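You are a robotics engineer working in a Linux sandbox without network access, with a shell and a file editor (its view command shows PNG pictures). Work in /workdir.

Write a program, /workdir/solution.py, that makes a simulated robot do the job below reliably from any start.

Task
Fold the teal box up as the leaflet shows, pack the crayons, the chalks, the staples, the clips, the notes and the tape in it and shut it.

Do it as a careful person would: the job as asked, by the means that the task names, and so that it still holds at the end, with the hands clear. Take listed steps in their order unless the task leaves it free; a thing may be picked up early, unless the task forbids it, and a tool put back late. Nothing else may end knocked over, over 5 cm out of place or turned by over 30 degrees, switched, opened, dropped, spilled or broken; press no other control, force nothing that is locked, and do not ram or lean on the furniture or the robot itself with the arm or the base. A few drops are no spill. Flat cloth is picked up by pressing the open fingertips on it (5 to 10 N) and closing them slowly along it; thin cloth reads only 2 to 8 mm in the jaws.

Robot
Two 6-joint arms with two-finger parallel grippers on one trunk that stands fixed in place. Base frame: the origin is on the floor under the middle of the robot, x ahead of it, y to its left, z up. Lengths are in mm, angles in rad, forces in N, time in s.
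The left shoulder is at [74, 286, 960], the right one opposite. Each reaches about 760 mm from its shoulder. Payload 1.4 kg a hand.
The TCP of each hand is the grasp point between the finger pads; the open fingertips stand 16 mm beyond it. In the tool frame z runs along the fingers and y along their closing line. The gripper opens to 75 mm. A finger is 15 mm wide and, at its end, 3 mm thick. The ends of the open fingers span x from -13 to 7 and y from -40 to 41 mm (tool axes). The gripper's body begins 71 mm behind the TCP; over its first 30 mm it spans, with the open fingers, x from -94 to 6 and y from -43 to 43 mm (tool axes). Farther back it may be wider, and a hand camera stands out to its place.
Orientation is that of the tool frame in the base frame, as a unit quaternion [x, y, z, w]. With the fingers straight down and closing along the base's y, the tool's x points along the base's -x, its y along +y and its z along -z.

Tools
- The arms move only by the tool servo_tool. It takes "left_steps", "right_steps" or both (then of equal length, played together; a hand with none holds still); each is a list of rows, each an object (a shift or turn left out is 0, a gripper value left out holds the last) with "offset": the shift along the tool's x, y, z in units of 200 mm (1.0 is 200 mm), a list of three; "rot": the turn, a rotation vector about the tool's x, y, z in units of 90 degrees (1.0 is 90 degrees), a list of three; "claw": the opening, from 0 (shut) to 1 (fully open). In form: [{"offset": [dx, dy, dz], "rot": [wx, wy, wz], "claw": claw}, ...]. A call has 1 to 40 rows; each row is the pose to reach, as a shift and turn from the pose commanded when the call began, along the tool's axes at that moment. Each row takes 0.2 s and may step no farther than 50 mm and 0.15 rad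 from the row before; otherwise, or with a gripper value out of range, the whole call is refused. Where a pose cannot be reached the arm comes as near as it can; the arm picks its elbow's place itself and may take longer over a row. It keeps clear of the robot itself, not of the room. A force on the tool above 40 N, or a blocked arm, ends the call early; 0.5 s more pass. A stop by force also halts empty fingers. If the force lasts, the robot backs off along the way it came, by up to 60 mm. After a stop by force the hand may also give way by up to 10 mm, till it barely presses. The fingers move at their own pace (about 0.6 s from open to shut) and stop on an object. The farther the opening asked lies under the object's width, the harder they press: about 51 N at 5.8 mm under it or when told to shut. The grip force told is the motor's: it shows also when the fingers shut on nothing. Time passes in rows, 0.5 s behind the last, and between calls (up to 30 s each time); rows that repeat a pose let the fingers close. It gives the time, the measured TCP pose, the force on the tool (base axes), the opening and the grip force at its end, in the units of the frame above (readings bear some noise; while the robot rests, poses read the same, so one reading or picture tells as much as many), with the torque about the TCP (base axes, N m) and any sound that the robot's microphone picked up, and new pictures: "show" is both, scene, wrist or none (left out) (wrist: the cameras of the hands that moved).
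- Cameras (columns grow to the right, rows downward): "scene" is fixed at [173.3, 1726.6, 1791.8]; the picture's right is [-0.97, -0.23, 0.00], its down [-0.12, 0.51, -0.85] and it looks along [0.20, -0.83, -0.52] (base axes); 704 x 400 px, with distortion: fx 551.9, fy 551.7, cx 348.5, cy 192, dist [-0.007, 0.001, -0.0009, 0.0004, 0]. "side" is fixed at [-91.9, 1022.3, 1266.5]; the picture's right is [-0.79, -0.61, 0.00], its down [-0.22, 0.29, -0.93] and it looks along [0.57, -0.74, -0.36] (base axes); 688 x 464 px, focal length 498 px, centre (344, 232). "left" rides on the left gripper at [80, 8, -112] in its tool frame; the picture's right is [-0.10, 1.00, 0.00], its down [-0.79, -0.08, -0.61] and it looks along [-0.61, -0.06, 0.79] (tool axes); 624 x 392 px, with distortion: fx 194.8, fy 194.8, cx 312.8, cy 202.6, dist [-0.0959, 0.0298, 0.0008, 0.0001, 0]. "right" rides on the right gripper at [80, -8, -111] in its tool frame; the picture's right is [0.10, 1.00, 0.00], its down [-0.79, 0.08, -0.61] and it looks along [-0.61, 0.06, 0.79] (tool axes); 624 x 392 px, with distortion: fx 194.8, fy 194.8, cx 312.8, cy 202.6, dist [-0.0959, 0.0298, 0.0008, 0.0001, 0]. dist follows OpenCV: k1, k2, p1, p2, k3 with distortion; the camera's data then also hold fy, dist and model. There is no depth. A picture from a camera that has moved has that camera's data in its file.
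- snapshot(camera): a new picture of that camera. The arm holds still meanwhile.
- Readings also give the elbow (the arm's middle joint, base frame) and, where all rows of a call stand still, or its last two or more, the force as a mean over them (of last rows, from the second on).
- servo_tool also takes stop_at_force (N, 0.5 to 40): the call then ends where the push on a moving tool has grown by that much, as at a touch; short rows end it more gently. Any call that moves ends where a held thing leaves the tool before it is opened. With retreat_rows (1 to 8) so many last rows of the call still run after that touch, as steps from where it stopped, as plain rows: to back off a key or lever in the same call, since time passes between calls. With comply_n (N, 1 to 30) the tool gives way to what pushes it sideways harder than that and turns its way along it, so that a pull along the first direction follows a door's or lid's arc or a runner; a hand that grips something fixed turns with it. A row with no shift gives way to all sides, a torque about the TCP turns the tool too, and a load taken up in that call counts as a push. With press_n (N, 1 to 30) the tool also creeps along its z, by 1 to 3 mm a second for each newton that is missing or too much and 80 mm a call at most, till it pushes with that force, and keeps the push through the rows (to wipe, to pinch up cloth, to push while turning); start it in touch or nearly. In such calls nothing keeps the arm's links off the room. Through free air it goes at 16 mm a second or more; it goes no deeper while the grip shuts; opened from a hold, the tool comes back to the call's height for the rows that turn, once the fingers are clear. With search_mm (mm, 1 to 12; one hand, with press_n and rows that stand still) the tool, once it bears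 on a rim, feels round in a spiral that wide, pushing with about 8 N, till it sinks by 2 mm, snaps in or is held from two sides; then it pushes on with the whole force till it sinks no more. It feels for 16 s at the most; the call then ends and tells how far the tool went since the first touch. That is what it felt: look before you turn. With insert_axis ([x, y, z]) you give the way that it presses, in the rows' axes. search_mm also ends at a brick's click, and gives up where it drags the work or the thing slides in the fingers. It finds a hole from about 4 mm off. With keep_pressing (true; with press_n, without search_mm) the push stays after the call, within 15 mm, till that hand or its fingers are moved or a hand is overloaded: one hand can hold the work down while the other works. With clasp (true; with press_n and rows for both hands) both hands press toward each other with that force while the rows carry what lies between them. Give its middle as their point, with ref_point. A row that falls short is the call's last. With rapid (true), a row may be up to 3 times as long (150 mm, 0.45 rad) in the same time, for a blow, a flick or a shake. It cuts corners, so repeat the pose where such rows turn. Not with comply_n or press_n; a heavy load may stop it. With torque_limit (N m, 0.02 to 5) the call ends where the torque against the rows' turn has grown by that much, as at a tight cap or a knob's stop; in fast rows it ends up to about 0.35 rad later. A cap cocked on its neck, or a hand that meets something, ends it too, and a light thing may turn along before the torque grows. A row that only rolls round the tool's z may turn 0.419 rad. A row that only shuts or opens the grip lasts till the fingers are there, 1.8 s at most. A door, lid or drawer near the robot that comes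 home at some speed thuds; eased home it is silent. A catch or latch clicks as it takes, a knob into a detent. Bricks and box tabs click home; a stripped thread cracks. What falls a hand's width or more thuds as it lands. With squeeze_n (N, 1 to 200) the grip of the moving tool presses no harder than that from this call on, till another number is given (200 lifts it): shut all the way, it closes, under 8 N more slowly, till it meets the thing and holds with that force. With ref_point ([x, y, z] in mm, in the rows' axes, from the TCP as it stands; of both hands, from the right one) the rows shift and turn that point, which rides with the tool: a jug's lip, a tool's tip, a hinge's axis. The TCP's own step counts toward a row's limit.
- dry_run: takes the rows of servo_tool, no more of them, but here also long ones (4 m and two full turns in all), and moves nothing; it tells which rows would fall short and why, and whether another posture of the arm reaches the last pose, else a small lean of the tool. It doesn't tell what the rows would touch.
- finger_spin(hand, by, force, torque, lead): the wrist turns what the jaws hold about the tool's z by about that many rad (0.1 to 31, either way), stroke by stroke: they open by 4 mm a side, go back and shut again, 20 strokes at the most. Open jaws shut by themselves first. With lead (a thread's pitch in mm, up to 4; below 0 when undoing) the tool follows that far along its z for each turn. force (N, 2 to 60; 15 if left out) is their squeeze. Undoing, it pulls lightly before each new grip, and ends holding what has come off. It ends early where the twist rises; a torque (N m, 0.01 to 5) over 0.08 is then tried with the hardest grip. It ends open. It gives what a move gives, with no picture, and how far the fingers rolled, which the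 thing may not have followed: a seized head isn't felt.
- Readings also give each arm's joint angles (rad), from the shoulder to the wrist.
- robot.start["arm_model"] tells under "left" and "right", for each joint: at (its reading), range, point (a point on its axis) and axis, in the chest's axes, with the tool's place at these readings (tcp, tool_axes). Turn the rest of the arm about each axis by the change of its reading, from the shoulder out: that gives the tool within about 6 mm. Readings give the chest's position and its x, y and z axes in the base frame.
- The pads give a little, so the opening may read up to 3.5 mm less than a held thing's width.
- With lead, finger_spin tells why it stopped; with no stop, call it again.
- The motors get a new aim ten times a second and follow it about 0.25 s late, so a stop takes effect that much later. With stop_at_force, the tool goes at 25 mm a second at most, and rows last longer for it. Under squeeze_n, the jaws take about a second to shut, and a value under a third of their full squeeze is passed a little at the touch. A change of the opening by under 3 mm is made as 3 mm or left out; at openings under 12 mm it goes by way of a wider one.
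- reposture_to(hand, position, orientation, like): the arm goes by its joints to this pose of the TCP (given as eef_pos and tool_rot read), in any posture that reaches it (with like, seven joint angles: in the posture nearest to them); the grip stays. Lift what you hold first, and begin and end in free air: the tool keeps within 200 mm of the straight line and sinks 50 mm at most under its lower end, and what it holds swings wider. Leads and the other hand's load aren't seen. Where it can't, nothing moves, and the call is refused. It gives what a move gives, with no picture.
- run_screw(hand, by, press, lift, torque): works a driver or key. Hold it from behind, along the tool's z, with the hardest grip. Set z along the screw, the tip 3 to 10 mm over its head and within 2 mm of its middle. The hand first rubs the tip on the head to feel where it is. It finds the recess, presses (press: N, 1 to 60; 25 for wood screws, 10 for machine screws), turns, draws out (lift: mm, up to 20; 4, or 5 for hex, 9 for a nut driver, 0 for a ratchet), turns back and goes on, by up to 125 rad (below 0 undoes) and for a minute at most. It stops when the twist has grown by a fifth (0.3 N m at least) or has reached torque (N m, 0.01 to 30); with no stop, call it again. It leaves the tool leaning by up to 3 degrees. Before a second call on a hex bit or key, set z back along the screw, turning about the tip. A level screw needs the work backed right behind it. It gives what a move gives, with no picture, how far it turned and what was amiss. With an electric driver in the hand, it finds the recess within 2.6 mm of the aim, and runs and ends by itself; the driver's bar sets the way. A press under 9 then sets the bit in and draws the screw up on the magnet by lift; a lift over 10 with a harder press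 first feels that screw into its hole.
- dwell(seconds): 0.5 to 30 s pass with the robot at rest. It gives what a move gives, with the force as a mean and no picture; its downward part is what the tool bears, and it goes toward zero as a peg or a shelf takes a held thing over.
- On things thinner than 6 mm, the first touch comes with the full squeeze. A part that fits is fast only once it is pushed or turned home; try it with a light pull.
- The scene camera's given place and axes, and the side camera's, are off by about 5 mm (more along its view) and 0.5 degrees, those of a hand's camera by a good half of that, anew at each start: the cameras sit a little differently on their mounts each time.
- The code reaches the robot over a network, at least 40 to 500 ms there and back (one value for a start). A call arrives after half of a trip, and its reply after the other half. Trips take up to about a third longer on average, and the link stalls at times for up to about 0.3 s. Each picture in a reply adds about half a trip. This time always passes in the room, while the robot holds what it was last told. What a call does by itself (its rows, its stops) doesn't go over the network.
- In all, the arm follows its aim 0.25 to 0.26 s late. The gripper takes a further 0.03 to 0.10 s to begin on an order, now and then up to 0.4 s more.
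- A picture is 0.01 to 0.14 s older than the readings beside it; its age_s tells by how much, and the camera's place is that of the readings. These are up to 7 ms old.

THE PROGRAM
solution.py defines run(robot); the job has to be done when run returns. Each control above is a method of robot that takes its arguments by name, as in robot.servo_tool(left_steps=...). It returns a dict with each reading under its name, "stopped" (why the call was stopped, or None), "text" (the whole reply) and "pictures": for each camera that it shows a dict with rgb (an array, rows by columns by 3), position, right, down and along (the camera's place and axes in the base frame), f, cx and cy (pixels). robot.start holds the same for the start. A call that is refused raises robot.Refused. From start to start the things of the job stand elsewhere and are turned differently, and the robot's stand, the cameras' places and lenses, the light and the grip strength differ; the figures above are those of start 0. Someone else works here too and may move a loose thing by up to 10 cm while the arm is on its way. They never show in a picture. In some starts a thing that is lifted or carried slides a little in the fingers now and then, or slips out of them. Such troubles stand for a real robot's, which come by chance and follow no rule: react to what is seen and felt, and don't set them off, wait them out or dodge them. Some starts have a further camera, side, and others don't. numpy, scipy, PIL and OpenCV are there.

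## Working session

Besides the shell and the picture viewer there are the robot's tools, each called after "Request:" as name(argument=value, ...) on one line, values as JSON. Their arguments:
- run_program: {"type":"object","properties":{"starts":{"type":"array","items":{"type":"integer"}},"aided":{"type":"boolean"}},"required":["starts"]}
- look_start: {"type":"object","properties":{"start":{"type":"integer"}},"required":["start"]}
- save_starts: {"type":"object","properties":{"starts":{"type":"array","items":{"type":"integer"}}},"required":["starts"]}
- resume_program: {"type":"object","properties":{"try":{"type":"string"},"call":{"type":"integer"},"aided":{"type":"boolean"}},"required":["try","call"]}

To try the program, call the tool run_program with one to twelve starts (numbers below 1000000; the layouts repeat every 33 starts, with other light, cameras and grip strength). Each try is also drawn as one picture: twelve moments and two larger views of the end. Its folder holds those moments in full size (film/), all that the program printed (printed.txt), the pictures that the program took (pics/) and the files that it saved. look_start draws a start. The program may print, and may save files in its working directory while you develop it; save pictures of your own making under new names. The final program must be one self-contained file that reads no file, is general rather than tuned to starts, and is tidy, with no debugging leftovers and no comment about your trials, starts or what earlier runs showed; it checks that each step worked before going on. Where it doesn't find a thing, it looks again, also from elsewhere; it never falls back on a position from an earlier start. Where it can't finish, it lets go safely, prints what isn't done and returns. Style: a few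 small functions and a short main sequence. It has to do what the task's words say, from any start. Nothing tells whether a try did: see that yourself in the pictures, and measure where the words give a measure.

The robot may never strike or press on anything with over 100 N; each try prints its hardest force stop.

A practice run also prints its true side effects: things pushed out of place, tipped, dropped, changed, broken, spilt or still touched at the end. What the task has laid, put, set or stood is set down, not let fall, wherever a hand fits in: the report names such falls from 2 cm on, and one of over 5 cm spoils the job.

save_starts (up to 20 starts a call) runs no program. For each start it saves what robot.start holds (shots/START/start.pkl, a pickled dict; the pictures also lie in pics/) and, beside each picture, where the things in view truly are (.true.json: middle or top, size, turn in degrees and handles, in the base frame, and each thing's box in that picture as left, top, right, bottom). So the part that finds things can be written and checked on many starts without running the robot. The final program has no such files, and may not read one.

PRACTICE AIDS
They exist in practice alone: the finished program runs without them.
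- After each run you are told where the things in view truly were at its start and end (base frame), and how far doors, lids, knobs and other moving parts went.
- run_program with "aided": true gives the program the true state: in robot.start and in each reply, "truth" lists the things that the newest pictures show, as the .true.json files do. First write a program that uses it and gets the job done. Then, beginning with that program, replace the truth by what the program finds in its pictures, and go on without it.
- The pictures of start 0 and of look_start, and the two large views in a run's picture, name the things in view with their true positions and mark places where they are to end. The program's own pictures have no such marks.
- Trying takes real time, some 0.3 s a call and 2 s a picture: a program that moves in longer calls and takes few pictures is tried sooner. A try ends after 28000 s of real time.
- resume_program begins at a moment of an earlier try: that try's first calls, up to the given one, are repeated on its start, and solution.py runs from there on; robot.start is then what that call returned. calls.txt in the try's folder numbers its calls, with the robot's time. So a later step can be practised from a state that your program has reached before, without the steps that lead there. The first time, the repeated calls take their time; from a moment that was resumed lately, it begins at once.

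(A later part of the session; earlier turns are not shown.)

```bash
cd /workdir; cat src/c_box.py src/d_arm.py
```

```text
# ---------------------------------------------------------------- the box and how it is seen

CARD = 3.0


def mirrored(half):
    return half + [(-x, y) for x, y in reversed(half)]


def blank():
    """The panels: name -> parent, outward direction, distance of the hinge, outline."""
    panels = {
        'floor': (None, Y, 0, mirrored([(106.5, -74), (106.5, 74)])),
        'front wall': ('floor', -Y, 74, mirrored([(106.5, -119.1), (106.5, -74)])),
        'wall top': ('front wall', -Y, 119.1, mirrored([(103.9, -125.9), (103.9, -119.1)])),
        'inner wall': ('wall top', -Y, 125.9, mirrored(
            [(42, -169), (42, -172), (77, -172), (77, -169), (101.3, -169), (103.7, -125.9)])),
        'back wall': ('floor', Y, 74, mirrored([(106.5, 74), (106.5, 118.8)])),
        'lid': ('back wall', Y, 118.8, mirrored([(102.3, 118.8), (102.3, 257)])),
        'tuck': ('lid', Y, 257, mirrored([(97.8, 257), (85.4, 294.1)]))}
    right = {
        'side': ('floor', X, 106.5, [(106.5, -70.7), (152, -70.7), (152, 70.7), (106.5, 70.7)]),
        'front ear': ('side', -Y, 70.7, [(109.5, -70.7), (109.5, -129.4), (140, -129.4), (150, -109.7), (150, -70.7)]),
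        'back ear': ('side', Y, 70.7, [(150, 70.7), (150, 103.6), (140, 123.3), (109.5, 123.3), (109.5, 70.7)]),
        'wing': ('lid', X, 102.3, [(102.3, 126), (112, 130.5), (121, 137), (130.5, 149.5), (139.2, 166.8),
                                   (139.2, 236), (102.3, 251.2)])}
    for side, sign in (('right ', 1), ('left ', -1)):
        for name, (parent, outward, hinge, outline) in right.items():
            panels[side + name] = (side + parent if parent == 'side' else parent, outward * [sign, 1, 1], hinge,
                                   [(sign * x, y) for x, y in outline[::sign]])
    return panels


PANELS = blank()
NAMES = list(PANELS)
SIDES = ['left side', 'right side']
HINGES = np.array([outward * distance + Z * CARD / 2 for _, outward, distance, _ in PANELS.values()])
HINGE_AXES = np.array([np.cross(outward, Z) for _, outward, _, _ in PANELS.values()])
SLOTS = [[(x, -70), (x, -65), (x + 36.5, -65), (x + 36.5, -70)] for x in (-77.5, 41)]


def panel_map():
    """Which panel lies where in the flat blank, in cells of a quarter millimetre."""
    cells = np.full((2000, 1300), 255, np.uint8)
    for index, outline in [*enumerate(panel[3] for panel in PANELS.values()), *((255, slot) for slot in SLOTS)]:
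        cv2.fillPoly(cells, [np.int32((np.add(outline, [162, 190]) * 4).round())], index)
    return cells


def rim_points():
    """Points along the panels' rims in the flat blank: their panels, places and directions."""
    found = []
    for index, outline in [*enumerate(panel[3] for panel in PANELS.values()), *((0, slot) for slot in SLOTS)]:
        corners = np.c_[outline, np.full(len(outline), CARD / 2)]
        for a, b in zip(corners, np.roll(corners, -1, 0)):
            count = int(norm(b - a) / 5) if norm(b - a) > 9 else 0
            found += [(index, a + (b - a) * (k + 0.5) / count, unit(b - a)) for k in range(count)]
    return map(np.array, zip(*found))


def owners(points):
    """The panels in which these points of the flat blank lie."""
    column, row = np.clip(points[..., 0] * 4 + 648.5, 0, 1299), np.clip(points[..., 1] * 4 + 760.5, 0, 1999)
    return PANEL_MAP.take(np.int32(row) * 1300 + np.int32(column))


PANEL_MAP = panel_map()
RIM_PANEL, RIM_POINT, RIM_ALONG = rim_points()
RIM_CREASE = owners(RIM_POINT + np.cross(RIM_ALONG, Z)) < 255


def borne_by(names):
    """The numbers of these panels and of all that hang on them."""
    found = set(names)
    for name, (parent, *_) in PANELS.items():
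        found |= {name} if parent in found else set()
    return [NAMES.index(name) for name in found]


def panel_frames(angles):
    """For each panel, the pose that takes it from the flat blank to its place in the box frame."""
    frames = np.tile(np.eye(4), (len(NAMES), 1, 1))
    frames[:, :3, :3] = Rotation.from_rotvec(HINGE_AXES * np.radians([[angles[name]] for name in NAMES])).as_matrix()
    frames[:, :3, 3] = HINGES - carried(frames, HINGES, 0)
    for index, name in enumerate(NAMES[1:], 1):
        frames[index] = frames[NAMES.index(PANELS[name][0])] @ frames[index]
    return frames


def carried(frames, points, weight=1):
    return np.einsum('nij,nj->ni', frames[:, :3, :3], points) + weight * frames[:, :3, 3]


def cast(frames, rays, panels=range(len(NAMES))):
    """For rays from the frames' origin: the depth at which each meets these panels, and whether on a teal face."""
    back = np.float32(inv(frames[panels]))
    eyes, local = back[:, None, :3, 3:], (back[:, :3, :3] @ np.float32(rays.T))[:, None]
    height = eyes[:, :, 2] - CARD / 2
    reach = (np.sign(height) * np.float32([[1], [0], [-1]]) * CARD / 2 - height) / (local[:, :, 2] + 1e-9)
    spots = np.moveaxis(eyes[:, :, :2] + local[:, :, :2] * reach[:, :, None], 2, -1)
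    reach[(owners(spots) != np.reshape(panels, (-1, 1, 1))) | (reach <= 0)] = np.inf
    faces = np.where(abs(height[:, 0]) > CARD / 2, reach[:, 0], np.inf).min(0, initial=np.inf)
    depth = reach.min((0, 1), initial=np.inf)
    return depth, np.isfinite(faces) & (faces == depth)


def visible_rim(view, frames):
    """The rim points where a teal face should be seen to end: panels, places in the blank, pixels, normals."""
    facing = np.sign(inv(frames)[:, 2, 3] - CARD / 2)[RIM_PANEL]
    flat, own = RIM_POINT + np.outer(facing, Z) * CARD / 2, frames[RIM_PANEL]
    points = carried(own, flat)
    pixels, normals = view.outline(points, carried(own, RIM_ALONG, 0), carried(own, np.cross(RIM_ALONG, Z), 0))
    depth, inside = cast(frames, view.rays(pixels - 1.5 * normals))
    beyond, outside = cast(frames, view.rays(pixels + normals))
    good = inside & ~outside & (abs(depth - points[:, 2]) < 10) & (points[:, 2] > 30)
    good &= (sample(view.clear, pixels, 0) > 0) & (np.isinf(beyond) | ~RIM_CREASE)
    return RIM_PANEL[good], flat[good], pixels[good], normals[good]


def teal_edges(view, pixels, normals, reach):
    """Seek where the teal ends along each normal; gives that pixel and whether there is such an edge."""
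    def gate(inner, outer):
        purity = sample(view.purity, inner)
        return (purity > 0.22) & (sample(view.purity, outer) < 0.7 * purity) & (sample(view.clear, outer, 0) > 0)

    edges, fall = find_edges(view.tint, pixels, normals, reach, gate)
    return edges, fall > 4


def fit_box(view, frame, angles, loose, reaches, pivot, tilt, unknown=()):
    """Fit the box's pose and its loose angles (name -> slack) to the teal edges, but for those of unknown panels.

    Gives the pose, the angles, the spreads of the unknowns and the share of the expected edges that was found.
    """
    def state(x):
        moved = frame @ shift(*(pivot + x[3:6])) @ pose(rot(np.radians(x[:3]))) @ shift(*-pivot)
        return moved, {**angles, **{name: angles[name] + change for name, change in zip(loose, x[6:])}}

    def frames_of(x):
        moved, bent = state(x)
        return inv(view.pose) @ moved @ panel_frames(bent)

    slack = np.r_[tilt, tilt, 10, 30, 30, 5 * tilt, list(loose.values())]
    x, spread, share = 0 * slack, slack, 0
    for reach in reaches:
        panels, flat, pixels, normals = visible_rim(view, frames_of(x))
        edges, good = teal_edges(view, pixels, normals, reach)
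        good &= ~np.isin(panels, borne_by(unknown))
        if good.sum() < 25:
            return frame, angles, slack, 0

        def misses(x):
            return ((view.project(carried(frames_of(x)[panels], flat)) - edges) * normals).sum(1)[good]

        x, spread = settle(misses, x, slack, reach / 4)
        share = (abs(misses(x)) < 1.2).sum() / len(good)
    return *state(x), spread, share


class Coverage:
    """Where a view shows teal, and where neither that nor shadow or print, on a coarse grid."""

    def __init__(self, view, frame, angles, moving=()):
        pixels = np.argwhere(view.clear[::4, ::4])[:, ::-1] * 4
        bright = np.uint8(~view.teal & (view.value > 0.16)) * view.clear
        _, parts, stats, _ = cv2.connectedComponentsWithStats(cv2.morphologyEx(bright, cv2.MORPH_OPEN, np.ones((9, 9))))
        other = (parts > 0) & (stats[parts, cv2.CC_STAT_AREA] > 3000)
        self.teal, self.other = view.teal[pixels[:, 1], pixels[:, 0]], other[pixels[:, 1], pixels[:, 0]]
        self.teal &= (abs(apply(inv(frame), view.on_plane(pixels, TABLE)) - Y * 60) < [190, 270, 50]).all(1)
        self.rays, self.camera, self.moving = view.rays(pixels), inv(view.pose) @ frame, borne_by(moving)
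        self.still = cast(self.camera @ panel_frames(angles), self.rays, np.setdiff1d(range(len(NAMES)), self.moving))

    def mismatch(self, angles):
        """In how many spots teal is missing on the card or shows beside it, and in how many the card is in view."""
        depth, expected = cast(self.camera @ panel_frames(angles), self.rays, self.moving)
        depth, expected = np.minimum(depth, self.still[0]), expected | self.still[1]
        return (expected & self.other | self.teal & np.isinf(depth)).sum(), max(expected.sum(), 1)


def evidence(view, frame, angles, guesses):
    """How well a picture bears out each of these guesses at some of the angles."""
    coverage, scores = Coverage(view, frame, angles, guesses[0]), []
    for guess in guesses:
        found = teal_edges(view, *visible_rim(view, coverage.camera @ panel_frames({**angles, **guess}))[2:], 2.5)[1]
        scores.append(found.sum() - 0.6 * (~found).sum() - 0.25 * coverage.mismatch({**angles, **guess})[0])
    return np.array(scores)


def search_box(views, angles, places):
    """The place on the table (x, y, yaw), at or near one of those given, where the card covers most teal."""
    rows, columns = np.mgrid[20:2000:56, 20:1300:56].reshape(2, -1)
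    owner = PANEL_MAP[rows, columns]
    flat = np.c_[columns / 4 - 162, rows / 4 - 190, 0 * rows + CARD / 2][owner < 255]
    points = carried(panel_frames(angles)[owner[owner < 255]], flat)
    maps = [cv2.GaussianBlur(np.float32(view.teal * 1.3 - 0.3) * view.clear, (0, 0), 2) for view in views]

    def cover(place):
        return sum(sample(image, view.project(apply(inv(view.pose) @ on_table(*place), points))).mean()
                   for view, image in zip(views, maps)) / len(views)

    tries = [minimize(lambda place: -cover(place), start, method='Nelder-Mead',
                      options={'initial_simplex': start + np.vstack([np.zeros(3), np.diag([20, 20, 10])]),
                               'xatol': 0.5, 'fatol': 1})
             for start in np.array(sorted(places, key=cover)[-6:], float)]
    best = min(tries, key=lambda result: result.fun)
    return best.x, -best.fun
# ---------------------------------------------------------------- the arms

JOINTS = [0, 1, 3, 4, 5, 6]
STIFFNESS = np.array([80, 80, 80, 10, 10, 10]) * 1e3         # N mm per rad
STICTION = np.array([4.5, 13, 10, 9, 7.5, 7.5]) / 1e3        # rad by which a joint trails its command
PLATFORM_FRONT, PLATFORM_LEVELS = 140, (845, 905)             # what the arms stand on
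FINGER_END, JAWS = 16.0, 75.0
FINGER_OUTLINE = np.array([(-27.1, 0, -28), (-6.8, 0, -2), (5.2, 0, 0), (5.2, 3.1, 0), (5, 5.6, -14), (5, 8.7, -30)])
FINGER = np.array([(x, y, z) for xs, ys, z in (((-7, 5), (0, 3), 0), ((-70, 6), (0, 20), -76)) for x in xs for y in ys])
BODY = np.array(list(itertools.product((-94, 8), (-45, 45), (-74, -150))))
CAMERA = np.array(list(itertools.product((55, 105), (-30, 30), (-111, -151))))
UPPER_ARM, FOREARM, WRIST, ELBOW_BEND = 264.0, 252.2, 74.0, 0.2402

# Balls that stand for the arm: their middles, seen from the end of their link, and their radii.
FOREARM_BALLS = np.array([(0, 0, -170, 30), (0, 0, -80, 36), (0, 0, 0, 46)])
WRIST_BALLS = np.array([(-6, 0, -55, 46), (-72, 0, 0, 33)])
HAND_BALLS = np.array([(-46, 0, -165, 35), (-44, 0, -112, 32), (87, 0, -142, 14), (-85, 50, -85, 15), (-85, -50, -85, 15),
                       (0, 48, -83, 12), (0, -48, -83, 12), (35, 0, -135, 14), (-30, 0, -35, 32), (0, 0, -5, 30)])
RADII = np.float32(np.vstack([FOREARM_BALLS, WRIST_BALLS, HAND_BALLS])[:, 3])
CUBE = np.array(list(itertools.product((-1, 1), repeat=3)))

Aim = collections.namedtuple('Aim', 'pose gap push', defaults=(None, None, (0, 0, 0)))


def hand_parts(gap):
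    """The corners of the fingers, the gripper's body and the camera, in the frame of the fingertips."""
    return [(FINGER + Y * gap / 2) * [1, side, 1] for side in (1, -1)] + [BODY, CAMERA]


def pointing(point, yaw, pitch=0, roll=0):
    """The fingertips at a point, pointing down and by pitch toward yaw."""
    return pose(Rotation.from_euler('ZYZ', [yaw, 180 - pitch, roll], degrees=True).as_matrix(), point)


class Arm:
    """One arm: its kinematics, what was learnt of its errors and what it was last told.  Poses are the fingertips'."""

    def __init__(self, start, name):
        model = start['arm_model'][name]
        chest = np.round(start['chest position'], -1)
        self.name = name
        self.axes, self.pivots = unit(np.array(model['axis'])[JOINTS]), np.array(model['point'])[JOINTS] + chest
        self.twists = [np.vstack([np.c_[np.cross(np.eye(3), axis), np.cross(pivot, axis)], np.zeros(4)])
                       for axis, pivot in zip(self.axes, self.pivots)]
        self.sign = np.sign(self.axes[0, 2])
        self.rest = np.array(model['at'])[JOINTS]
        self.low, self.high = np.array(model['range'])[JOINTS].T
        tool = Rotation.from_matrix(np.array(model['tool_axes']).T).as_matrix()
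        self.home = pose(tool, model['tcp'] + chest) @ shift(0, 0, FINGER_END)
        self.shoulder = np.r_[self.pivots[0, :2], self.pivots[1, 2]]
        outward = 50 * np.sign(self.shoulder[1])
        self.parked = pointing(self.shoulder + apply(turn(Z, outward), [235, 0, 10]), outward)
        self.offsets, self.middles = np.zeros(6), self.balls_at_rest()
        self.gap, self.load, self.most_give = JAWS, None, 92
        self.note(start)
        self.restart()
        self.lens = View(start['pictures'][name])
        self.mount = inv(self.command @ shift(0, 0, FINGER_END)) @ self.lens.pose
        self.hide_hand(self.lens)

    def balls_at_rest(self):
        """The middles of the balls of the forearm, the wrist and the hand at the start."""
        slopes = np.degrees(np.cumsum(self.rest[1:4]) - [0, ELBOW_BEND, 0])
        base = shift(*self.shoulder) @ turn(Z, np.degrees(self.rest[0]) * self.sign) @ shift(20, 0, 0)
        ends = np.cumsum([turn(Y, slope)[:3, 2] * length for slope, length in zip(slopes, (UPPER_ARM, FOREARM, WRIST))], 0)
        frames = [base @ shift(*end) @ turn(Y, slope) for end, slope in zip(ends[1:], slopes[1:])] + [self.home]
        return [apply(frame, balls[:, :3]) for frame, balls in zip(frames, (FOREARM_BALLS, WRIST_BALLS, HAND_BALLS))]

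    def note(self, reply):
        self.read = np.array(reply[self.name + '_joint angles'])[JOINTS]
        self.opening = reply[self.name + '_opening']
        self.force = np.array(reply[self.name + '_wrist_force'])
        self.measured = pose(Rotation.from_quat(reply[self.name + '_tool_rot']).as_matrix(), reply[self.name + '_eef_pos'])

    def restart(self, stopped=True):
        """Go on from where the arm has got to.  After a stop the robot too takes that for the commanded pose."""
        self.command, self.goal = self.measured if stopped else self.command, self.tip()
        self.joints, self.lead, self.push = self.read, np.zeros(6), np.zeros(3)

    def links(self, joints):
        """How each link has moved from where it was at the start."""
        angles = np.moveaxis(joints - self.rest, -1, 0)[..., None, None]
        turns = [np.eye(4) + np.sin(angle) * twist + (1 - np.cos(angle)) * (twist @ twist)
                 for twist, angle in zip(self.twists, angles)]
        return list(itertools.accumulate(turns, np.matmul))

    def tip(self, joints=None):
        return self.links((self.read if joints is None else joints) + self.offsets)[-1] @ self.home

    def solve(self, poses):
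        """The joints for each of the poses, and how much room each leaves to the arm's limits (rad)."""
        sign, upper, fore, bend = self.sign, UPPER_ARM, FOREARM, ELBOW_BEND
        across, along = poses[..., :3, 0], poses[..., :3, 2]
        wrist = poses[..., :3, 3] - 44 * across - (166.4 + FINGER_END) * along - self.shoulder
        out = unit(wrist * [1, 1, 0])
        slope = np.arctan2((along * out).sum(-1), along[..., 2]) % (2 * np.pi)
        normal = out * np.cos(slope)[..., None] - Z * np.sin(slope)[..., None]
        radius = norm(wrist[..., :2], axis=-1) - 20 - WRIST * np.sin(slope)
        height = wrist[..., 2] - WRIST * np.cos(slope)
        stretch = (radius ** 2 + height ** 2 - upper ** 2 - fore ** 2) / (2 * upper * fore)
        elbow = np.arccos(np.clip(stretch, -1, 1))
        lift = np.arctan2(radius, height) - np.arctan2(fore * np.sin(elbow), upper + fore * np.cos(elbow))
        roll = np.arctan2((across * np.cross(along, normal)).sum(-1), (across * normal).sum(-1))
        joints = np.stack([sign * np.arctan2(out[..., 1], out[..., 0]), lift, elbow + bend, slope - lift - elbow - bend,
                           np.arccos(sign * (along * np.cross(Z, out)).sum(-1)), sign * roll], -1) - self.offsets
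        room = np.minimum(joints - self.low, self.high - joints).min(-1)
        return joints, np.minimum(room, 2 * (0.98 - stretch))

    def balls(self, joints, push=None):
        """The middles of the balls that stand for the arm at these joints, or where it is told to go so as to push."""
        links = self.links(joints + self.offsets + (0 if push is None else self.give(joints, push)))
        return np.concatenate([spots_at(links[link], middles) for link, middles in zip((2, 3, 5), self.middles)], -2)

    def room(self, poses, down=0):
        """The room that each pose leaves to the arm's limits, to its own foot and, as it bears down, to the platform."""
        joints, room = self.solve(poses)
        balls = self.balls(joints[room > 0], -down * Z if down else None)
        slab = np.hypot(np.maximum(balls[..., 0] - PLATFORM_FRONT, 0), np.maximum(abs(balls[..., 2] - 829) - 10, 0)) - RADII
        foot = norm(np.maximum(balls - self.shoulder - 40 * Z, [-np.inf, -np.inf, 0]), axis=-1) - RADII
        room[room > 0] = np.minimum(room[room > 0], np.minimum(slab.min(-1) - 32, foot[:, 3:].min(-1) - 78) / 100)
        return room

    def nearest(self, target):
        """The joints for a pose, the hand leaning and rolling just as much as it takes to get there."""
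        leans = np.radians(np.r_[0:70:0.25, 0:-50:-0.25])
        poses = np.repeat(target[None], len(leans), 0)
        side = unit(np.cross(target[:3, 3] - self.shoulder, Z))
        poses[:, :3, :3] = Rotation.from_rotvec(np.outer(leans, side)).as_matrix() @ target[:3, :3]
        for _ in range(2):
            roll = self.solve(poses)[0][:, 5]
            excess = (roll - np.clip(roll, self.low[5] + 0.04, self.high[5] - 0.04)) * self.sign
            poses[:, :3, :3] = poses[:, :3, :3] @ Rotation.from_rotvec(np.outer(-excess, Z)).as_matrix()
        joints, room = self.solve(poses)
        return np.clip(joints[np.argmin(abs(leans) + 1e3 * np.maximum(0.02 - room, 0))], self.low, self.high)

    def line(self, aims, step):
        """Rows of joints, gap and push that go straight from aim to aim, by step mm at a time."""
        rows = []
        for target, gap, push in aims:
            target, push = self.goal if target is None else target, np.array(push, float)
            self.gap = self.gap if gap is None else gap
            distance, angle = apart(self.goal, target)
            count = int(np.ceil(max(distance / step, angle / min(7, 0.6 * step), norm(push - self.push) / 3, 1)))
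            rows += [(self.nearest(blend(self.goal, target, part)), self.gap, self.push + (push - self.push) * part)
                     for part in np.arange(1, count + 1) / count]
            self.goal, self.push = target, push
        return rows

    def swing(self, target, gap=None):
        """Rows that go to a pose joint by joint, never lower than at either end."""
        ends = np.array([self.nearest(self.goal), self.nearest(target)])
        self.goal, self.push, self.gap = self.tip(ends[1]), np.zeros(3), self.gap if gap is None else gap
        heights = [self.tip(joints)[2, 3] for joints in ends]
        count = int(np.ceil(max(apart(self.tip(ends[0]), self.goal)[0] / 35, np.ptp(ends, axis=0).max() / 0.11, 1)))
        rows = []
        for part in np.arange(1, count + 1) / count:
            joints = ends[0] + (ends[1] - ends[0]) * part
            sag = heights[0] + (heights[1] - heights[0]) * part - self.tip(joints)[2, 3]
            rows.append((self.nearest(shift(0, 0, sag) @ self.tip(joints)) if sag > 1 else joints, self.gap, self.push))
        return rows

    def give(self, joints, push):
        """How far the soft joints give under a push, short of where the robot would take the arm for blocked."""
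        links = self.links(joints)
        point = links[-1][..., :3, :] @ self.home[:, 3]
        slopes = np.stack([np.cross(link[..., :3, :3] @ axis, point - link[..., :3, :] @ np.r_[pivot, 1])
                           for link, axis, pivot in zip(links, self.axes, self.pivots)], -2)
        bend = (slopes * push[..., None, :]).sum(-1) / STIFFNESS
        return bend * np.minimum(1, self.most_give / np.maximum(norm(bend[..., None, :] @ slopes, axis=-1), 1))

    def order(self, joints, push):
        """The pose to command so that the soft joints come to these angles and press with this force."""
        self.lead = np.clip(self.lead + 3 * (joints - self.joints), -STICTION, STICTION)
        self.joints = joints
        asked = joints + self.lead + self.give(joints, push)
        return self.links(np.clip(asked, self.low + 0.006, self.high - 0.006))[-1] @ self.home @ shift(0, 0, -FINGER_END)

    def rows(self, orders):
        """The rows of a call that takes the arm through these poses and gaps."""
        moves, self.command = [(inv(self.command) @ command, gap) for command, gap in orders], orders[-1][0]
        return [{'offset': list(move[:3, 3] / 200), 'rot': list(rotvec(move[:3, :3]) / (np.pi / 2)),
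                 'claw': float(np.clip(gap / JAWS, 0, 1))} for move, gap in moves]

    def hide_hand(self, view):
        for corners in hand_parts(self.opening)[:3]:
            view.hide(view.project(apply(inv(self.mount), corners)))

    def view(self, picture):
        """The hand camera's picture, placed by the corrected kinematics and with the robot itself masked."""
        view = View(picture)
        view.pose = self.tip() @ self.mount
        self.hide_hand(view)
        pixels = np.argwhere(view.clear[::8, ::8])[:, ::-1] * 8
        for height in (level for level in PLATFORM_LEVELS if level < view.pose[2, 3]):
            for x, y in pixels[view.on_plane(pixels, height)[:, 0] < PLATFORM_FRONT]:
                view.clear[max(y - 6, 0):y + 7, max(x - 6, 0):x + 7] = 0
        return view

    def fit_mount(self, views):
        """Correct the camera's place on the hand by where the open fingers show in these pictures."""
        dark = -np.mean([view.rgb.max(2) for view in views], 0)
        corners = FINGER_OUTLINE + Y * self.opening / 2
        pieces = [(a + (b - a) * part, unit(b - a)) for a, b in zip(corners, corners[1:])
                  for part in (np.linspace(0.15, 0.85, 6) if norm(b - a) > 5 else [0.5])]
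        points, along = (np.vstack([part, part * [1, -1, 1]]) for part in map(np.array, zip(*pieces)))
        points, along, change = apply(inv(self.mount), points), along @ self.mount[:3, :3], np.zeros(3)
        outward = np.cross(unit(points), along) * np.repeat([-1, 1], len(pieces))[:, None]
        for reach in (12, 8, 4, 2):
            pixels, normals = views[0].outline(points - change, along, outward)
            edges, fall = find_edges(dark, pixels, normals, reach)
            change = settle(lambda x: ((views[0].project(points - x) - edges) * normals).sum(1)[fall > 6],
                            change, np.full(3, 4.0), reach / 8)[0]
        self.mount = self.mount @ shift(*change)


class Rig:
    """Both arms, moved through the robot's calls."""

    def __init__(self, robot):
        self.robot = robot
        self.left, self.right = self.arms = [Arm(robot.start, name) for name in ('left', 'right')]
        self.clicks = 0

    def note(self, reply):
        self.clicks += reply['text'].count('click')
        for arm in self.arms:
            arm.note(reply)

    def other(self, arm):
        return self.right if arm is self.left else self.left

    def play(self, tracks, **options):
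        """Play each arm's rows together."""
        count = max(map(len, tracks.values()))
        rows = [{arm: rows[min(index, len(rows) - 1)] for arm, rows in tracks.items()} for index in range(count)]
        self.send([{arm: (arm.order(joints, push), gap) for arm, (joints, gap, push) in row.items()} for row in rows], options)

    def send(self, orders, options):
        """Send poses and gaps to the robot in steps that it takes.  Card that slips from the jaws is no reason to stop."""
        steps, last = [], {arm: arm.command for arm in orders[0]}
        for order in orders:
            pieces = 1 + int(max(max(np.divide(apart(last[arm], order[arm][0]), (48, 8.2))) for arm in order))
            steps += [{arm: (blend(last[arm], command, (piece + 1) / pieces), gap) for arm, (command, gap) in order.items()}
                      for piece in range(pieces)]
            last = {arm: command for arm, (command, _) in order.items()}
        for index in range(0, len(steps), 40):
            batch = steps[index:index + 40]
            reply = self.robot.servo_tool(**{arm.name + '_steps': arm.rows([step[arm] for step in batch]) for arm in last}, **options)
            self.note(reply)
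            slipped = re.search(r'row (\d+).*held thing left', reply['text'])
            if slipped and not any(arm.load for arm in self.arms):
                held = {arm: (arm.command, arm.gap) for arm in self.arms}
                for arm in self.arms:
                    arm.command = arm.measured
                    self.anchor(arm)
                return self.send([{**held, **step} for step in steps[index + int(slipped[1]):] or [steps[-1]]], options)
            stopped = 'now the measured one' in reply['text']
            if stopped or 'out of reach' in reply['text']:
                for arm in self.arms if stopped else last:
                    arm.most_give = max(arm.most_give - 7 * (arm in last and 'blocked' in reply['text']), 70)
                    arm.restart(stopped)
                raise Stopped

    def anchor(self, arm):
        """Tell the arm its whole pose anew: after a stop it is not known exactly what it aims at."""
        self.note(self.robot.reposture_to(
            hand=arm.name, position=list(arm.command[:3, 3]), like=list(np.insert(arm.read, 2, 0)),
            orientation=list(Rotation.from_matrix(arm.command[:3, :3]).as_quat())))

    def move(self, arm, aims, step=25, **options):
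        self.play({arm: arm.line(aims, step)}, **options)

    def wait(self, seconds):
        self.note(self.robot.dwell(seconds=seconds))

    def picture(self, arm):
        """What a hand's camera sees once the arm has come to rest."""
        self.wait(0.5)
        view, other = arm.view(self.robot.snapshot(camera=arm.name)['pictures'][arm.name]), self.other(arm)
        parts = [apply(other.tip(), corners) for corners in hand_parts(other.opening)]
        parts += [middle + max(radius, 40) * CUBE for middle, radius in zip(other.balls(other.read), RADII[:7])]
        for corners in (apply(inv(view.pose), corners) for corners in parts):
            if corners[:, 2].min() > 10:
                view.hide(view.project(corners))
        return view
```

```bash
cd /workdir; cat src/c_things.py src/e_look.py src/e_map.py
```

```text
# ---------------------------------------------------------------- the things to pack and how they are seen

# A thing's frame lies in the middle of its bottom, with x along its length.  They go into the box in three stacks.
Thing = collections.namedtuple('Thing', 'size hue stack')
THINGS = {'crayons': Thing((75, 48, 18), 20, -60), 'clips': Thing((56, 38, 18), 0, 0), 'notes': Thing((50, 50, 18), 51, 60),
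          'chalks': Thing((75, 44, 18), 267, -60), 'staples': Thing((62, 34, 17), 224, 0), 'tape': Thing((43, 43, 18), 339, 60)}
BOARD, GRIP = TABLE + 12, 20


def corners_of(name):
    length, width, height = THINGS[name].size
    rim = np.array(cos_sin(np.arange(0, 360, 15))).T if name == 'tape' else np.array([(1, 1), (1, -1), (-1, -1), (-1, 1)])
    return np.array([(x * length / 2, y * width / 2, z) for x, y in rim for z in (0, height)])


def patches(view, name):
    """The outlines of the patches of a thing's colour."""
    off = abs(wrap(view.hue - THINGS[name].hue))
    mask = np.uint8((off < (5.5 if name == 'notes' else 9)) & (view.colour > 0.25) & (view.value > 0.22))
    mask = cv2.morphologyEx(mask, cv2.MORPH_OPEN, np.ones((2, 2), np.uint8), anchor=(0, 0))
    count, parts = cv2.connectedComponents(cv2.dilate(mask, np.ones((7, 7), np.uint8)))
    found = [np.argwhere((parts == part) & (mask > 0))[:, ::-1] for part in range(1, count)]
    return [cv2.convexHull(np.int32(pixels))[:, 0] for pixels in found if len(pixels) >= 40]


def fit_thing(view, name, patch, level):
    """The frame of a thing standing at this level that fits a patch best, and by how many mm it misses."""
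    directions, rays = np.array(cos_sin(np.arange(0, 360, 10))), view.rays(patch)
    towards = unit(unit(rays).mean(0))
    facing = rot(unit(np.cross(Z, towards)) * np.arccos(towards[2]))
    middle = view.on_plane([patch.mean(0)], level + 9)[0]
    distance = norm(middle - view.pose[:3, 3])

    def extents(points):
        points = points @ facing
        return distance * (points[:, :2] / points[:, 2:] @ directions).max(0)

    def frame_of(x):
        return shift(x[0], x[1], level) @ turn(Z, x[2])

    def misses(x):
        return extents(apply(inv(view.pose) @ frame_of(x), corners_of(name))) - extents(rays)

    best = min((least_squares(misses, [*middle[:2], yaw], max_nfev=12) for yaw in (0, 60, 120)), key=lambda fit: fit.cost)
    return np.sqrt(np.mean(best.fun ** 2)), frame_of(best.x)


def locate(views, name, level):
    """The frame of a thing that stands at this level, by the view that shows it best, or None."""
    fits = [fit_thing(view, name, patch, level) for view in views for patch in patches(view, name)
            if norm(view.on_plane([patch.mean(0)], level)[0] - [450, 0, TABLE]) < 600]
    miss, frame = min(fits, key=lambda fit: fit[0], default=(np.inf, None))
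    trace(None, None, f'locate {name} {miss:.1f} {None if frame is None else place_of(frame).round()} {np.sort([f[0] for f in fits])[:5]}')
    return frame if miss < 7 else None
# ---------------------------------------------------------------- looking at the box

GLANCES = [(5, 0), (25, 0), (10, 60), (10, -60)]             # the hand's pitch and roll when it looks at the box


class Job(Rig):
    """The rig with what is known of the box and its surroundings."""

    def __init__(self, robot):
        super().__init__(robot)
        self.frame = on_table(400, 200, -90)
        self.angles = dict.fromkeys(NAMES, 0.0)
        self.things, self.misfit = {}, np.zeros(len(NAMES))
        self.edge = self.board = self.clearing = self.airspace = None

    def holds(self, arm):
        """Whether an arm has a thing in its jaws."""
        return arm.load is not None and abs(arm.opening + 1 - THINGS[arm.load].size[1]) < 6

    def local(self, arm):
        """An arm's fingertips in the box frame."""
        return inv(self.frame) @ arm.tip()

    def panel(self, name, changes={}):
        """A panel's pose in the box frame, with some angles changed."""
        return panel_frames({**self.angles, **changes})[NAMES.index(name)]

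    def rim(self, changes={}):
        return carried(panel_frames({**self.angles, **changes})[RIM_PANEL], RIM_POINT)

    def raised(self, but=(), changes={}):
        """Points on the rims of the panels that stand off the table, in the box frame."""
        wanted = (self.rim(changes)[:, 2] > 8) & ~np.isin(RIM_PANEL, [NAMES.index(name) for name in but])
        return np.vstack([-Z * 1e3, self.rim(changes)[wanted][::2]])

    def travel(self, arm, target, gap=None):
        """Go to a pose, by way of a height at which the hand clears the box unless it is near.  A load is kept low."""
        def ends(height):
            return [shift(0, 0, max(TABLE + height - spot[2, 3], 0)) @ spot for spot in (arm.goal, target)]

        def is_clear(height):
            route = arm.tip(np.linspace(*map(arm.nearest, ends(height)), 16))
            return clearance(inv(self.frame) @ route, JAWS, self.rim()[::2]).min() > 25

        top = 0 if max(apart(arm.goal, target)) < 20 else int(max(self.rim()[:, 2].max(), 40)) + 35
        start, end = ends(next(filter(is_clear, range(85, top, 15) if arm.load else ()), top))
        self.play({arm: arm.line([Aim(start)], 35) + arm.swing(end, gap) + arm.line([Aim(target)], 35)})

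    def aims(self, poses, gap=None, down=0):
        return [Aim(self.frame @ local, gap, -down * Z) for local in poses]

    def placed(self, aims):
        """Aims given in the box frame, for where the box now lies."""
        return [Aim(self.frame @ local, gap, self.frame[:3, :3] @ push) for local, gap, push in aims]

    def from_shoulder(self, arm, point, pitch=0, roll=0):
        """The pose in the box frame at a point of it, leaning away from the arm's shoulder."""
        return pointing(point, heading(point - apply(inv(self.frame), arm.shoulder)), pitch, roll)


def measure(job, arm, view, guesses=({},), scores=0, tilt=1.0):
    """Fit the box to a view, which adds to the scores of the guesses at its angles; gives them if it shows well."""
    pivot, place, unsure = job.local(arm)[:3, 3], place_of(job.frame), list(guesses[0])
    loose = {name: 4 if name in unsure else 2 for name in NAMES if name in unsure or 4 < abs(job.angles[name]) != 90}
    for patch in (patch for name in THINGS for patch in patches(view, name)):
        view.hide(patch, 4)
    for widely in (False, True):
        if widely:
            around = itertools.product(range(-120, 121, 30), range(-120, 121, 30), range(-36, 37, 12))
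            place = search_box([view], job.angles, place + np.array(list(around)))[0]
        frame = fit_box(view, on_table(*place), job.angles, {}, (24, 16, 8), pivot, tilt, unsure)[0]
        frame, angles, _, _ = fit_box(view, frame, job.angles, loose, (8, 4), pivot, tilt, unsure)
        total = scores + (evidence(view, frame, angles, guesses) if unsure else np.zeros(1))
        angles.update(guesses[total.argmax()])
        frame, angles, spread, share = fit_box(view, on_table(*place_of(frame)), angles, loose, (8, 6, 4, 2), pivot, tilt)
        wrong, seen = Coverage(view, frame, angles).mismatch(angles)
        if share - 4 * wrong / seen > 0.55 and spread[3:6].max() < 4:
            job.frame, job.angles = frame, angles
            return total
    panels, _, pixels, normals = visible_rim(view, inv(view.pose) @ frame @ panel_frames(angles))
    job.misfit += np.bincount(panels, 1.0 - 2 * teal_edges(view, pixels, normals, 2)[1], len(NAMES))


def viewpoint(job, arm, guesses, visited):
    """A new pose of the hand from which much of the box shows, and the rim of the panel in question tells its angle."""
    name = next(iter(guesses[0]), 'floor')
    middle = job.rim()[np.isin(RIM_PANEL, NAMES.index(name))].mean(0) * [0.8, 0.8, 0]
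    height = max(job.rim(guess)[:, 2].max() for guess in (guesses[0], guesses[len(guesses) // 2], guesses[-1])) + 60
    poses = job.frame @ np.array([job.from_shoulder(arm, middle + [x, y, max(height, 140 + 12 * len(visited))], pitch, roll)
                                  for x in (-90, 0, 90) for y in (-90, 0, 90) for pitch, roll in GLANCES])
    bent = panel_frames({**job.angles, name: job.angles[name] + 8 * (name != 'floor')})

    def worth(hand):
        camera, eye = inv(hand @ arm.mount) @ job.frame, apply(inv(job.frame) @ hand, arm.mount[:3, 3])
        panels, flat, pixels, normals = visible_rim(arm.lens, camera @ panel_frames(job.angles))
        shifts = abs(((arm.lens.project(carried((camera @ bent)[panels], flat)) - pixels) * normals).sum(1))
        likeness = max([(unit(eye - middle) @ unit(before - middle)) for before in visited], default=0)
        return (np.sqrt(np.minimum(shifts[panels == NAMES.index(name)] / 4, 1).sum()) + 0.3 * np.sqrt(len(panels))
                - apart(arm.goal, hand)[1] / 100 - 60 * max(likeness - 0.88, 0)), eye

    hardship = strain(arm.room(poses)) + 3 * intrusion(job, poses)
    best = max(poses[hardship <= hardship.min() + 6], key=lambda hand: worth(hand)[0])
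    visited.append(worth(best)[1])
    return best


def examine(job, arm, guesses=({},), patient=True):
    """Look from one place after another till the box shows, and two pictures or more agree on a guess at its angles."""
    scores, shown, visited = np.zeros(len(guesses)), 0, []
    firsts = np.array([next(iter(guess.values()), 0) for guess in guesses])
    job.angles.update(guesses[len(guesses) // 2])
    job.misfit = np.zeros(len(NAMES))
    for index in range(6):
        attempt(job, job.travel, arm, viewpoint(job, arm, guesses, visited))
        total = measure(job, arm, job.picture(arm), guesses, scores)
        if total is not None:
            scores, shown = total, shown + 1
            rivals = scores[abs(firsts - firsts[scores.argmax()]) > 10]
            trace(job, None, f'evidence {firsts[scores.argmax()]:.0f} by {scores.max() - rivals.max(initial=-999):.0f}')
            if not len(rivals) or shown > 1 and scores.max() - rivals.max() > 44 - 12 * shown:
                return
        elif index == 2 and patient and not shown:
            name = NAMES[job.misfit[1:].argmax() + 1]
            examine(job, arm, outcomes(job, name, -48 * ('ear' in name), 108), False)
            if name in guesses[0]:
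                return
    require(shown, 'the box was lost from sight')


def outcomes(job, name, low, high):
    """Guesses at a panel's angle.  A side that was pressed far over has pushed its unfolded ears outward."""
    ears = [ear for ear in NAMES if PANELS[ear][0] == name and name in SIDES and job.angles[ear] < 8]
    return [{name: angle, **dict.fromkeys(ears, splay)} for angle in np.arange(low, high + 1, 4.0)
            for splay in ((0, -12, -24, -36, -48) if ears and angle > 74 else (0,))]


def look(job, arm):
    """Measure the box from where the hand is, or else from above; tells by how much it was off there."""
    here, before = arm.goal[:3, 3], job.frame
    if measure(job, arm, job.picture(arm)) is None:
        examine(job, arm)
    return norm(apply(job.frame @ inv(before), here) - here)


def hover(job, arm, local, gap, height=60):
    """Bring the hand over a pose in the box frame, measuring the box from there till it stays put."""
    for _ in range(4):
        job.travel(arm, job.frame @ shift(0, 0, height) @ local, gap)
        if look(job, arm) < 12:
            return job.travel(arm, job.frame @ shift(0, 0, height) @ local, gap)
    raise Failed('the box does not lie still')


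def park(job, arm):
    if apart(arm.goal, arm.parked)[0] > 20:
        job.travel(arm, arm.parked)


def recover(job):
    """After a stop: let go, raise the hands that are near the box, apart if need be, and tell each arm its pose anew."""
    def move(arm, *aims):
        with contextlib.suppress(Stopped):
            job.move(arm, aims, squeeze_n=GRIP if job.holds(arm) else 200)

    for arm in job.arms:
        move(arm, *[Aim(None, 0 if job.holds(arm) else min(arm.opening + 25, JAWS))] * 3)
    for aside, arm in itertools.product((0, 0.4, 1), job.arms):
        rise, away = TABLE + 150 - arm.goal[2, 3], unit((arm.goal - job.other(arm).goal)[:3, 3] * [1, 1, 0])
        if rise > 10:
            move(arm, Aim(shift(*rise * (Z + aside * away)) @ arm.goal))
    for arm in job.arms:
        try:
            job.anchor(arm)
        except job.robot.Refused:
            with contextlib.suppress(Stopped, job.robot.Refused):
                park(job, arm)
                job.anchor(arm)


def attempt(job, step, *details):
    """Do a step; if a move of it is cut short, get the hands free."""
    try:
        step(*details)
    except Stopped:
        recover(job)


def find_blank(job):
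    """Find the flat blank in the first pictures, or else in new ones from above the table."""
    pictures = job.robot.start['pictures']
    views = [arm.view(pictures[arm.name]) for arm in job.arms]
    views += [View(picture) for name, picture in pictures.items() if name not in ('left', 'right')]
    places = list(itertools.product(range(250, 650, 50), range(-400, 500, 50), range(0, 360, 20)))
    for yaw in (-25, 0, -50, None):
        place, cover = search_box(views, job.angles, places)
        if cover > 0.4:
            job.frame = on_table(*place)
            return
        if yaw is not None:
            job.travel(job.left, pointing(job.left.shoulder + apply(turn(Z, yaw), [330, 0, 40]), yaw, 25))
            views = [job.picture(job.left)]
    raise Failed('the box was not found')


def calibrate(job, reach):
    """Learn both cameras' mounts and both arms' joint offsets from pictures of the flat blank, taken within a reach."""
    seen = []
    for arm, side in zip(job.arms, (1, -1)):
        views = []
        for back, height, pitch, roll in ((0, 170, 15, 0), (20, 110, 10, 60), (0, 100, 40, 10), (60, 120, 10, -60)):
            point = np.maximum(job.frame[:3, 3], [400, -np.inf, 0]) + Z * height
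            inward = (arm.shoulder - point) * [1, 1, 0]
            short = max(norm(inward) - reach, 0)
            point = apply(inv(job.frame), point + (back + short) * unit(inward))
            job.travel(arm, job.frame @ job.from_shoulder(arm, point, pitch, roll * side / (1 + short / 250)), JAWS)
            views.append(job.picture(arm))
            if measure(job, arm, views[-1], tilt=4) is not None:
                seen.append((arm, arm.read, inv(job.frame) @ views[-1].pose, place_of(job.frame)))
                job.frame = on_table(*place_of(job.frame))
        arm.fit_mount(views)
        park(job, arm)
    if any(sum(sight[0] is arm for sight in seen) < 2 for arm in job.arms):
        return False

    def misses(x):
        job.left.offsets, job.right.offsets = x[:6] / 20, x[6:12] / 20
        pairs = [(arm.tip(read), on_table(*x[12:]) @ camera @ inv(arm.mount)) for arm, read, camera, _ in seen]
        return np.concatenate([x[:12]] + [np.r_[(a - b)[:3, 3], 200 * rotvec(a[:3, :3] @ b[:3, :3].T)] for a, b in pairs])

    best = least_squares(misses, np.r_[np.zeros(12), seen[0][3]], loss='soft_l1', f_scale=2).x
    job.frame, worst = on_table(*best[12:]), abs(misses(best)[12:]).max()
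    for arm in job.arms:
        arm.goal = arm.tip(arm.joints)
    return worst < 6
# ---------------------------------------------------------------- the table

MAP_CORNER, MAP_CELL, MAP_SHAPE = np.array([0, -600]), 4, (250, 350)
MAP_POINTS = np.dstack([*np.indices(MAP_SHAPE) * MAP_CELL + MAP_CORNER[:, None, None], np.full(MAP_SHAPE, TABLE)])


def survey(job):
    """Pictures of the whole table, from high above it."""
    views = []
    for arm, looks in ((job.left, ((40, 25), (0, 0), (-15, 30))), (job.right, ((30, 0), (10, 30), (-20, 20)))):
        for yaw, pitch in looks:
            job.travel(arm, pointing(arm.shoulder + apply(turn(Z, yaw), [260 + 3 * pitch, 0, 40]), yaw, pitch), JAWS)
            views.append(job.picture(arm))
        park(job, arm)
    return views


def bare(view):
    """Where a picture shows something like the bare table: grey, bright and smooth."""
    shade = cv2.GaussianBlur(np.log(view.value + 0.1), (0, 0), 1.2)
    return (view.colour < 0.1) & (view.value > 0.6) & (np.hypot(*np.gradient(shade)) < 0.017)


def poll(views, masks):
    """For each spot of the table, the views' votes for and against its lying in their masks; near ones weigh most."""
    votes = np.zeros(MAP_SHAPE)
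    for view, mask in zip(views, masks):
        points = apply(inv(view.pose), MAP_POINTS)
        weight = (unit(points)[..., 2] > 0.45) / norm(points, axis=-1) ** 2
        votes += weight * sample(np.where(mask, 1.0, -1.0) * view.clear, view.project(points), 0)
    return votes


def distances(mask):
    """How far each spot of the table is from those in a mask."""
    return cv2.distanceTransform(np.uint8(~mask), cv2.DIST_L2, 5) * MAP_CELL


def map_table(job, views):
    """Find the table's front edge, and how far each spot is from all that stands round the box and from the leaflet."""
    votes = poll(views, map(bare, views))
    off_card = distances(owners(apply(inv(job.frame), MAP_POINTS).reshape(-1, 3)).reshape(MAP_SHAPE) < 255)
    share = ((votes > 0) & (off_card > 14)).sum(1) / np.maximum(((votes != 0) & (off_card > 14)).sum(1), 20)
    job.edge = MAP_POINTS[np.argmax(np.convolve(share > 0.5, np.ones(10), 'valid') == 10), 0, 0] - MAP_CELL
    free = (votes > 0) | (off_card <= 14) | (MAP_POINTS[..., 0] < job.edge + 28)
    free = distances(distances(~free) > 28) <= 28
    free = distances(distances(free) > 10) > 10
    parts = cv2.connectedComponents(np.uint8(free), connectivity=4)[1]
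    drawings = distances((poll(views, [view.teal for view in views]) > 0) & (off_card > 35) & (MAP_POINTS[..., 0] > job.edge))
    job.clearing, job.airspace = distances(parts != parts[0, 0]), distances((parts != parts[0, 0]) & (drawings < 160))


def on_map(image, points):
    return map_coordinates(image, np.moveaxis(points[..., :2] - MAP_CORNER, -1, 0) / MAP_CELL, order=1, mode='nearest')


def intrusion(job, poses):
    """By how much the hand comes too near to the leaflet, which leans back, in each of these poses."""
    balls = spots_at(poses, [(-44, 0, -185), (-60, 0, -115), (80, 0, -130), (-30, 0, -70)])
    return np.maximum([105, 65, 50, 55] - on_map(job.airspace, balls - 0.45 * X * (balls[..., 2:] - TABLE)), 0).max(-1)
```

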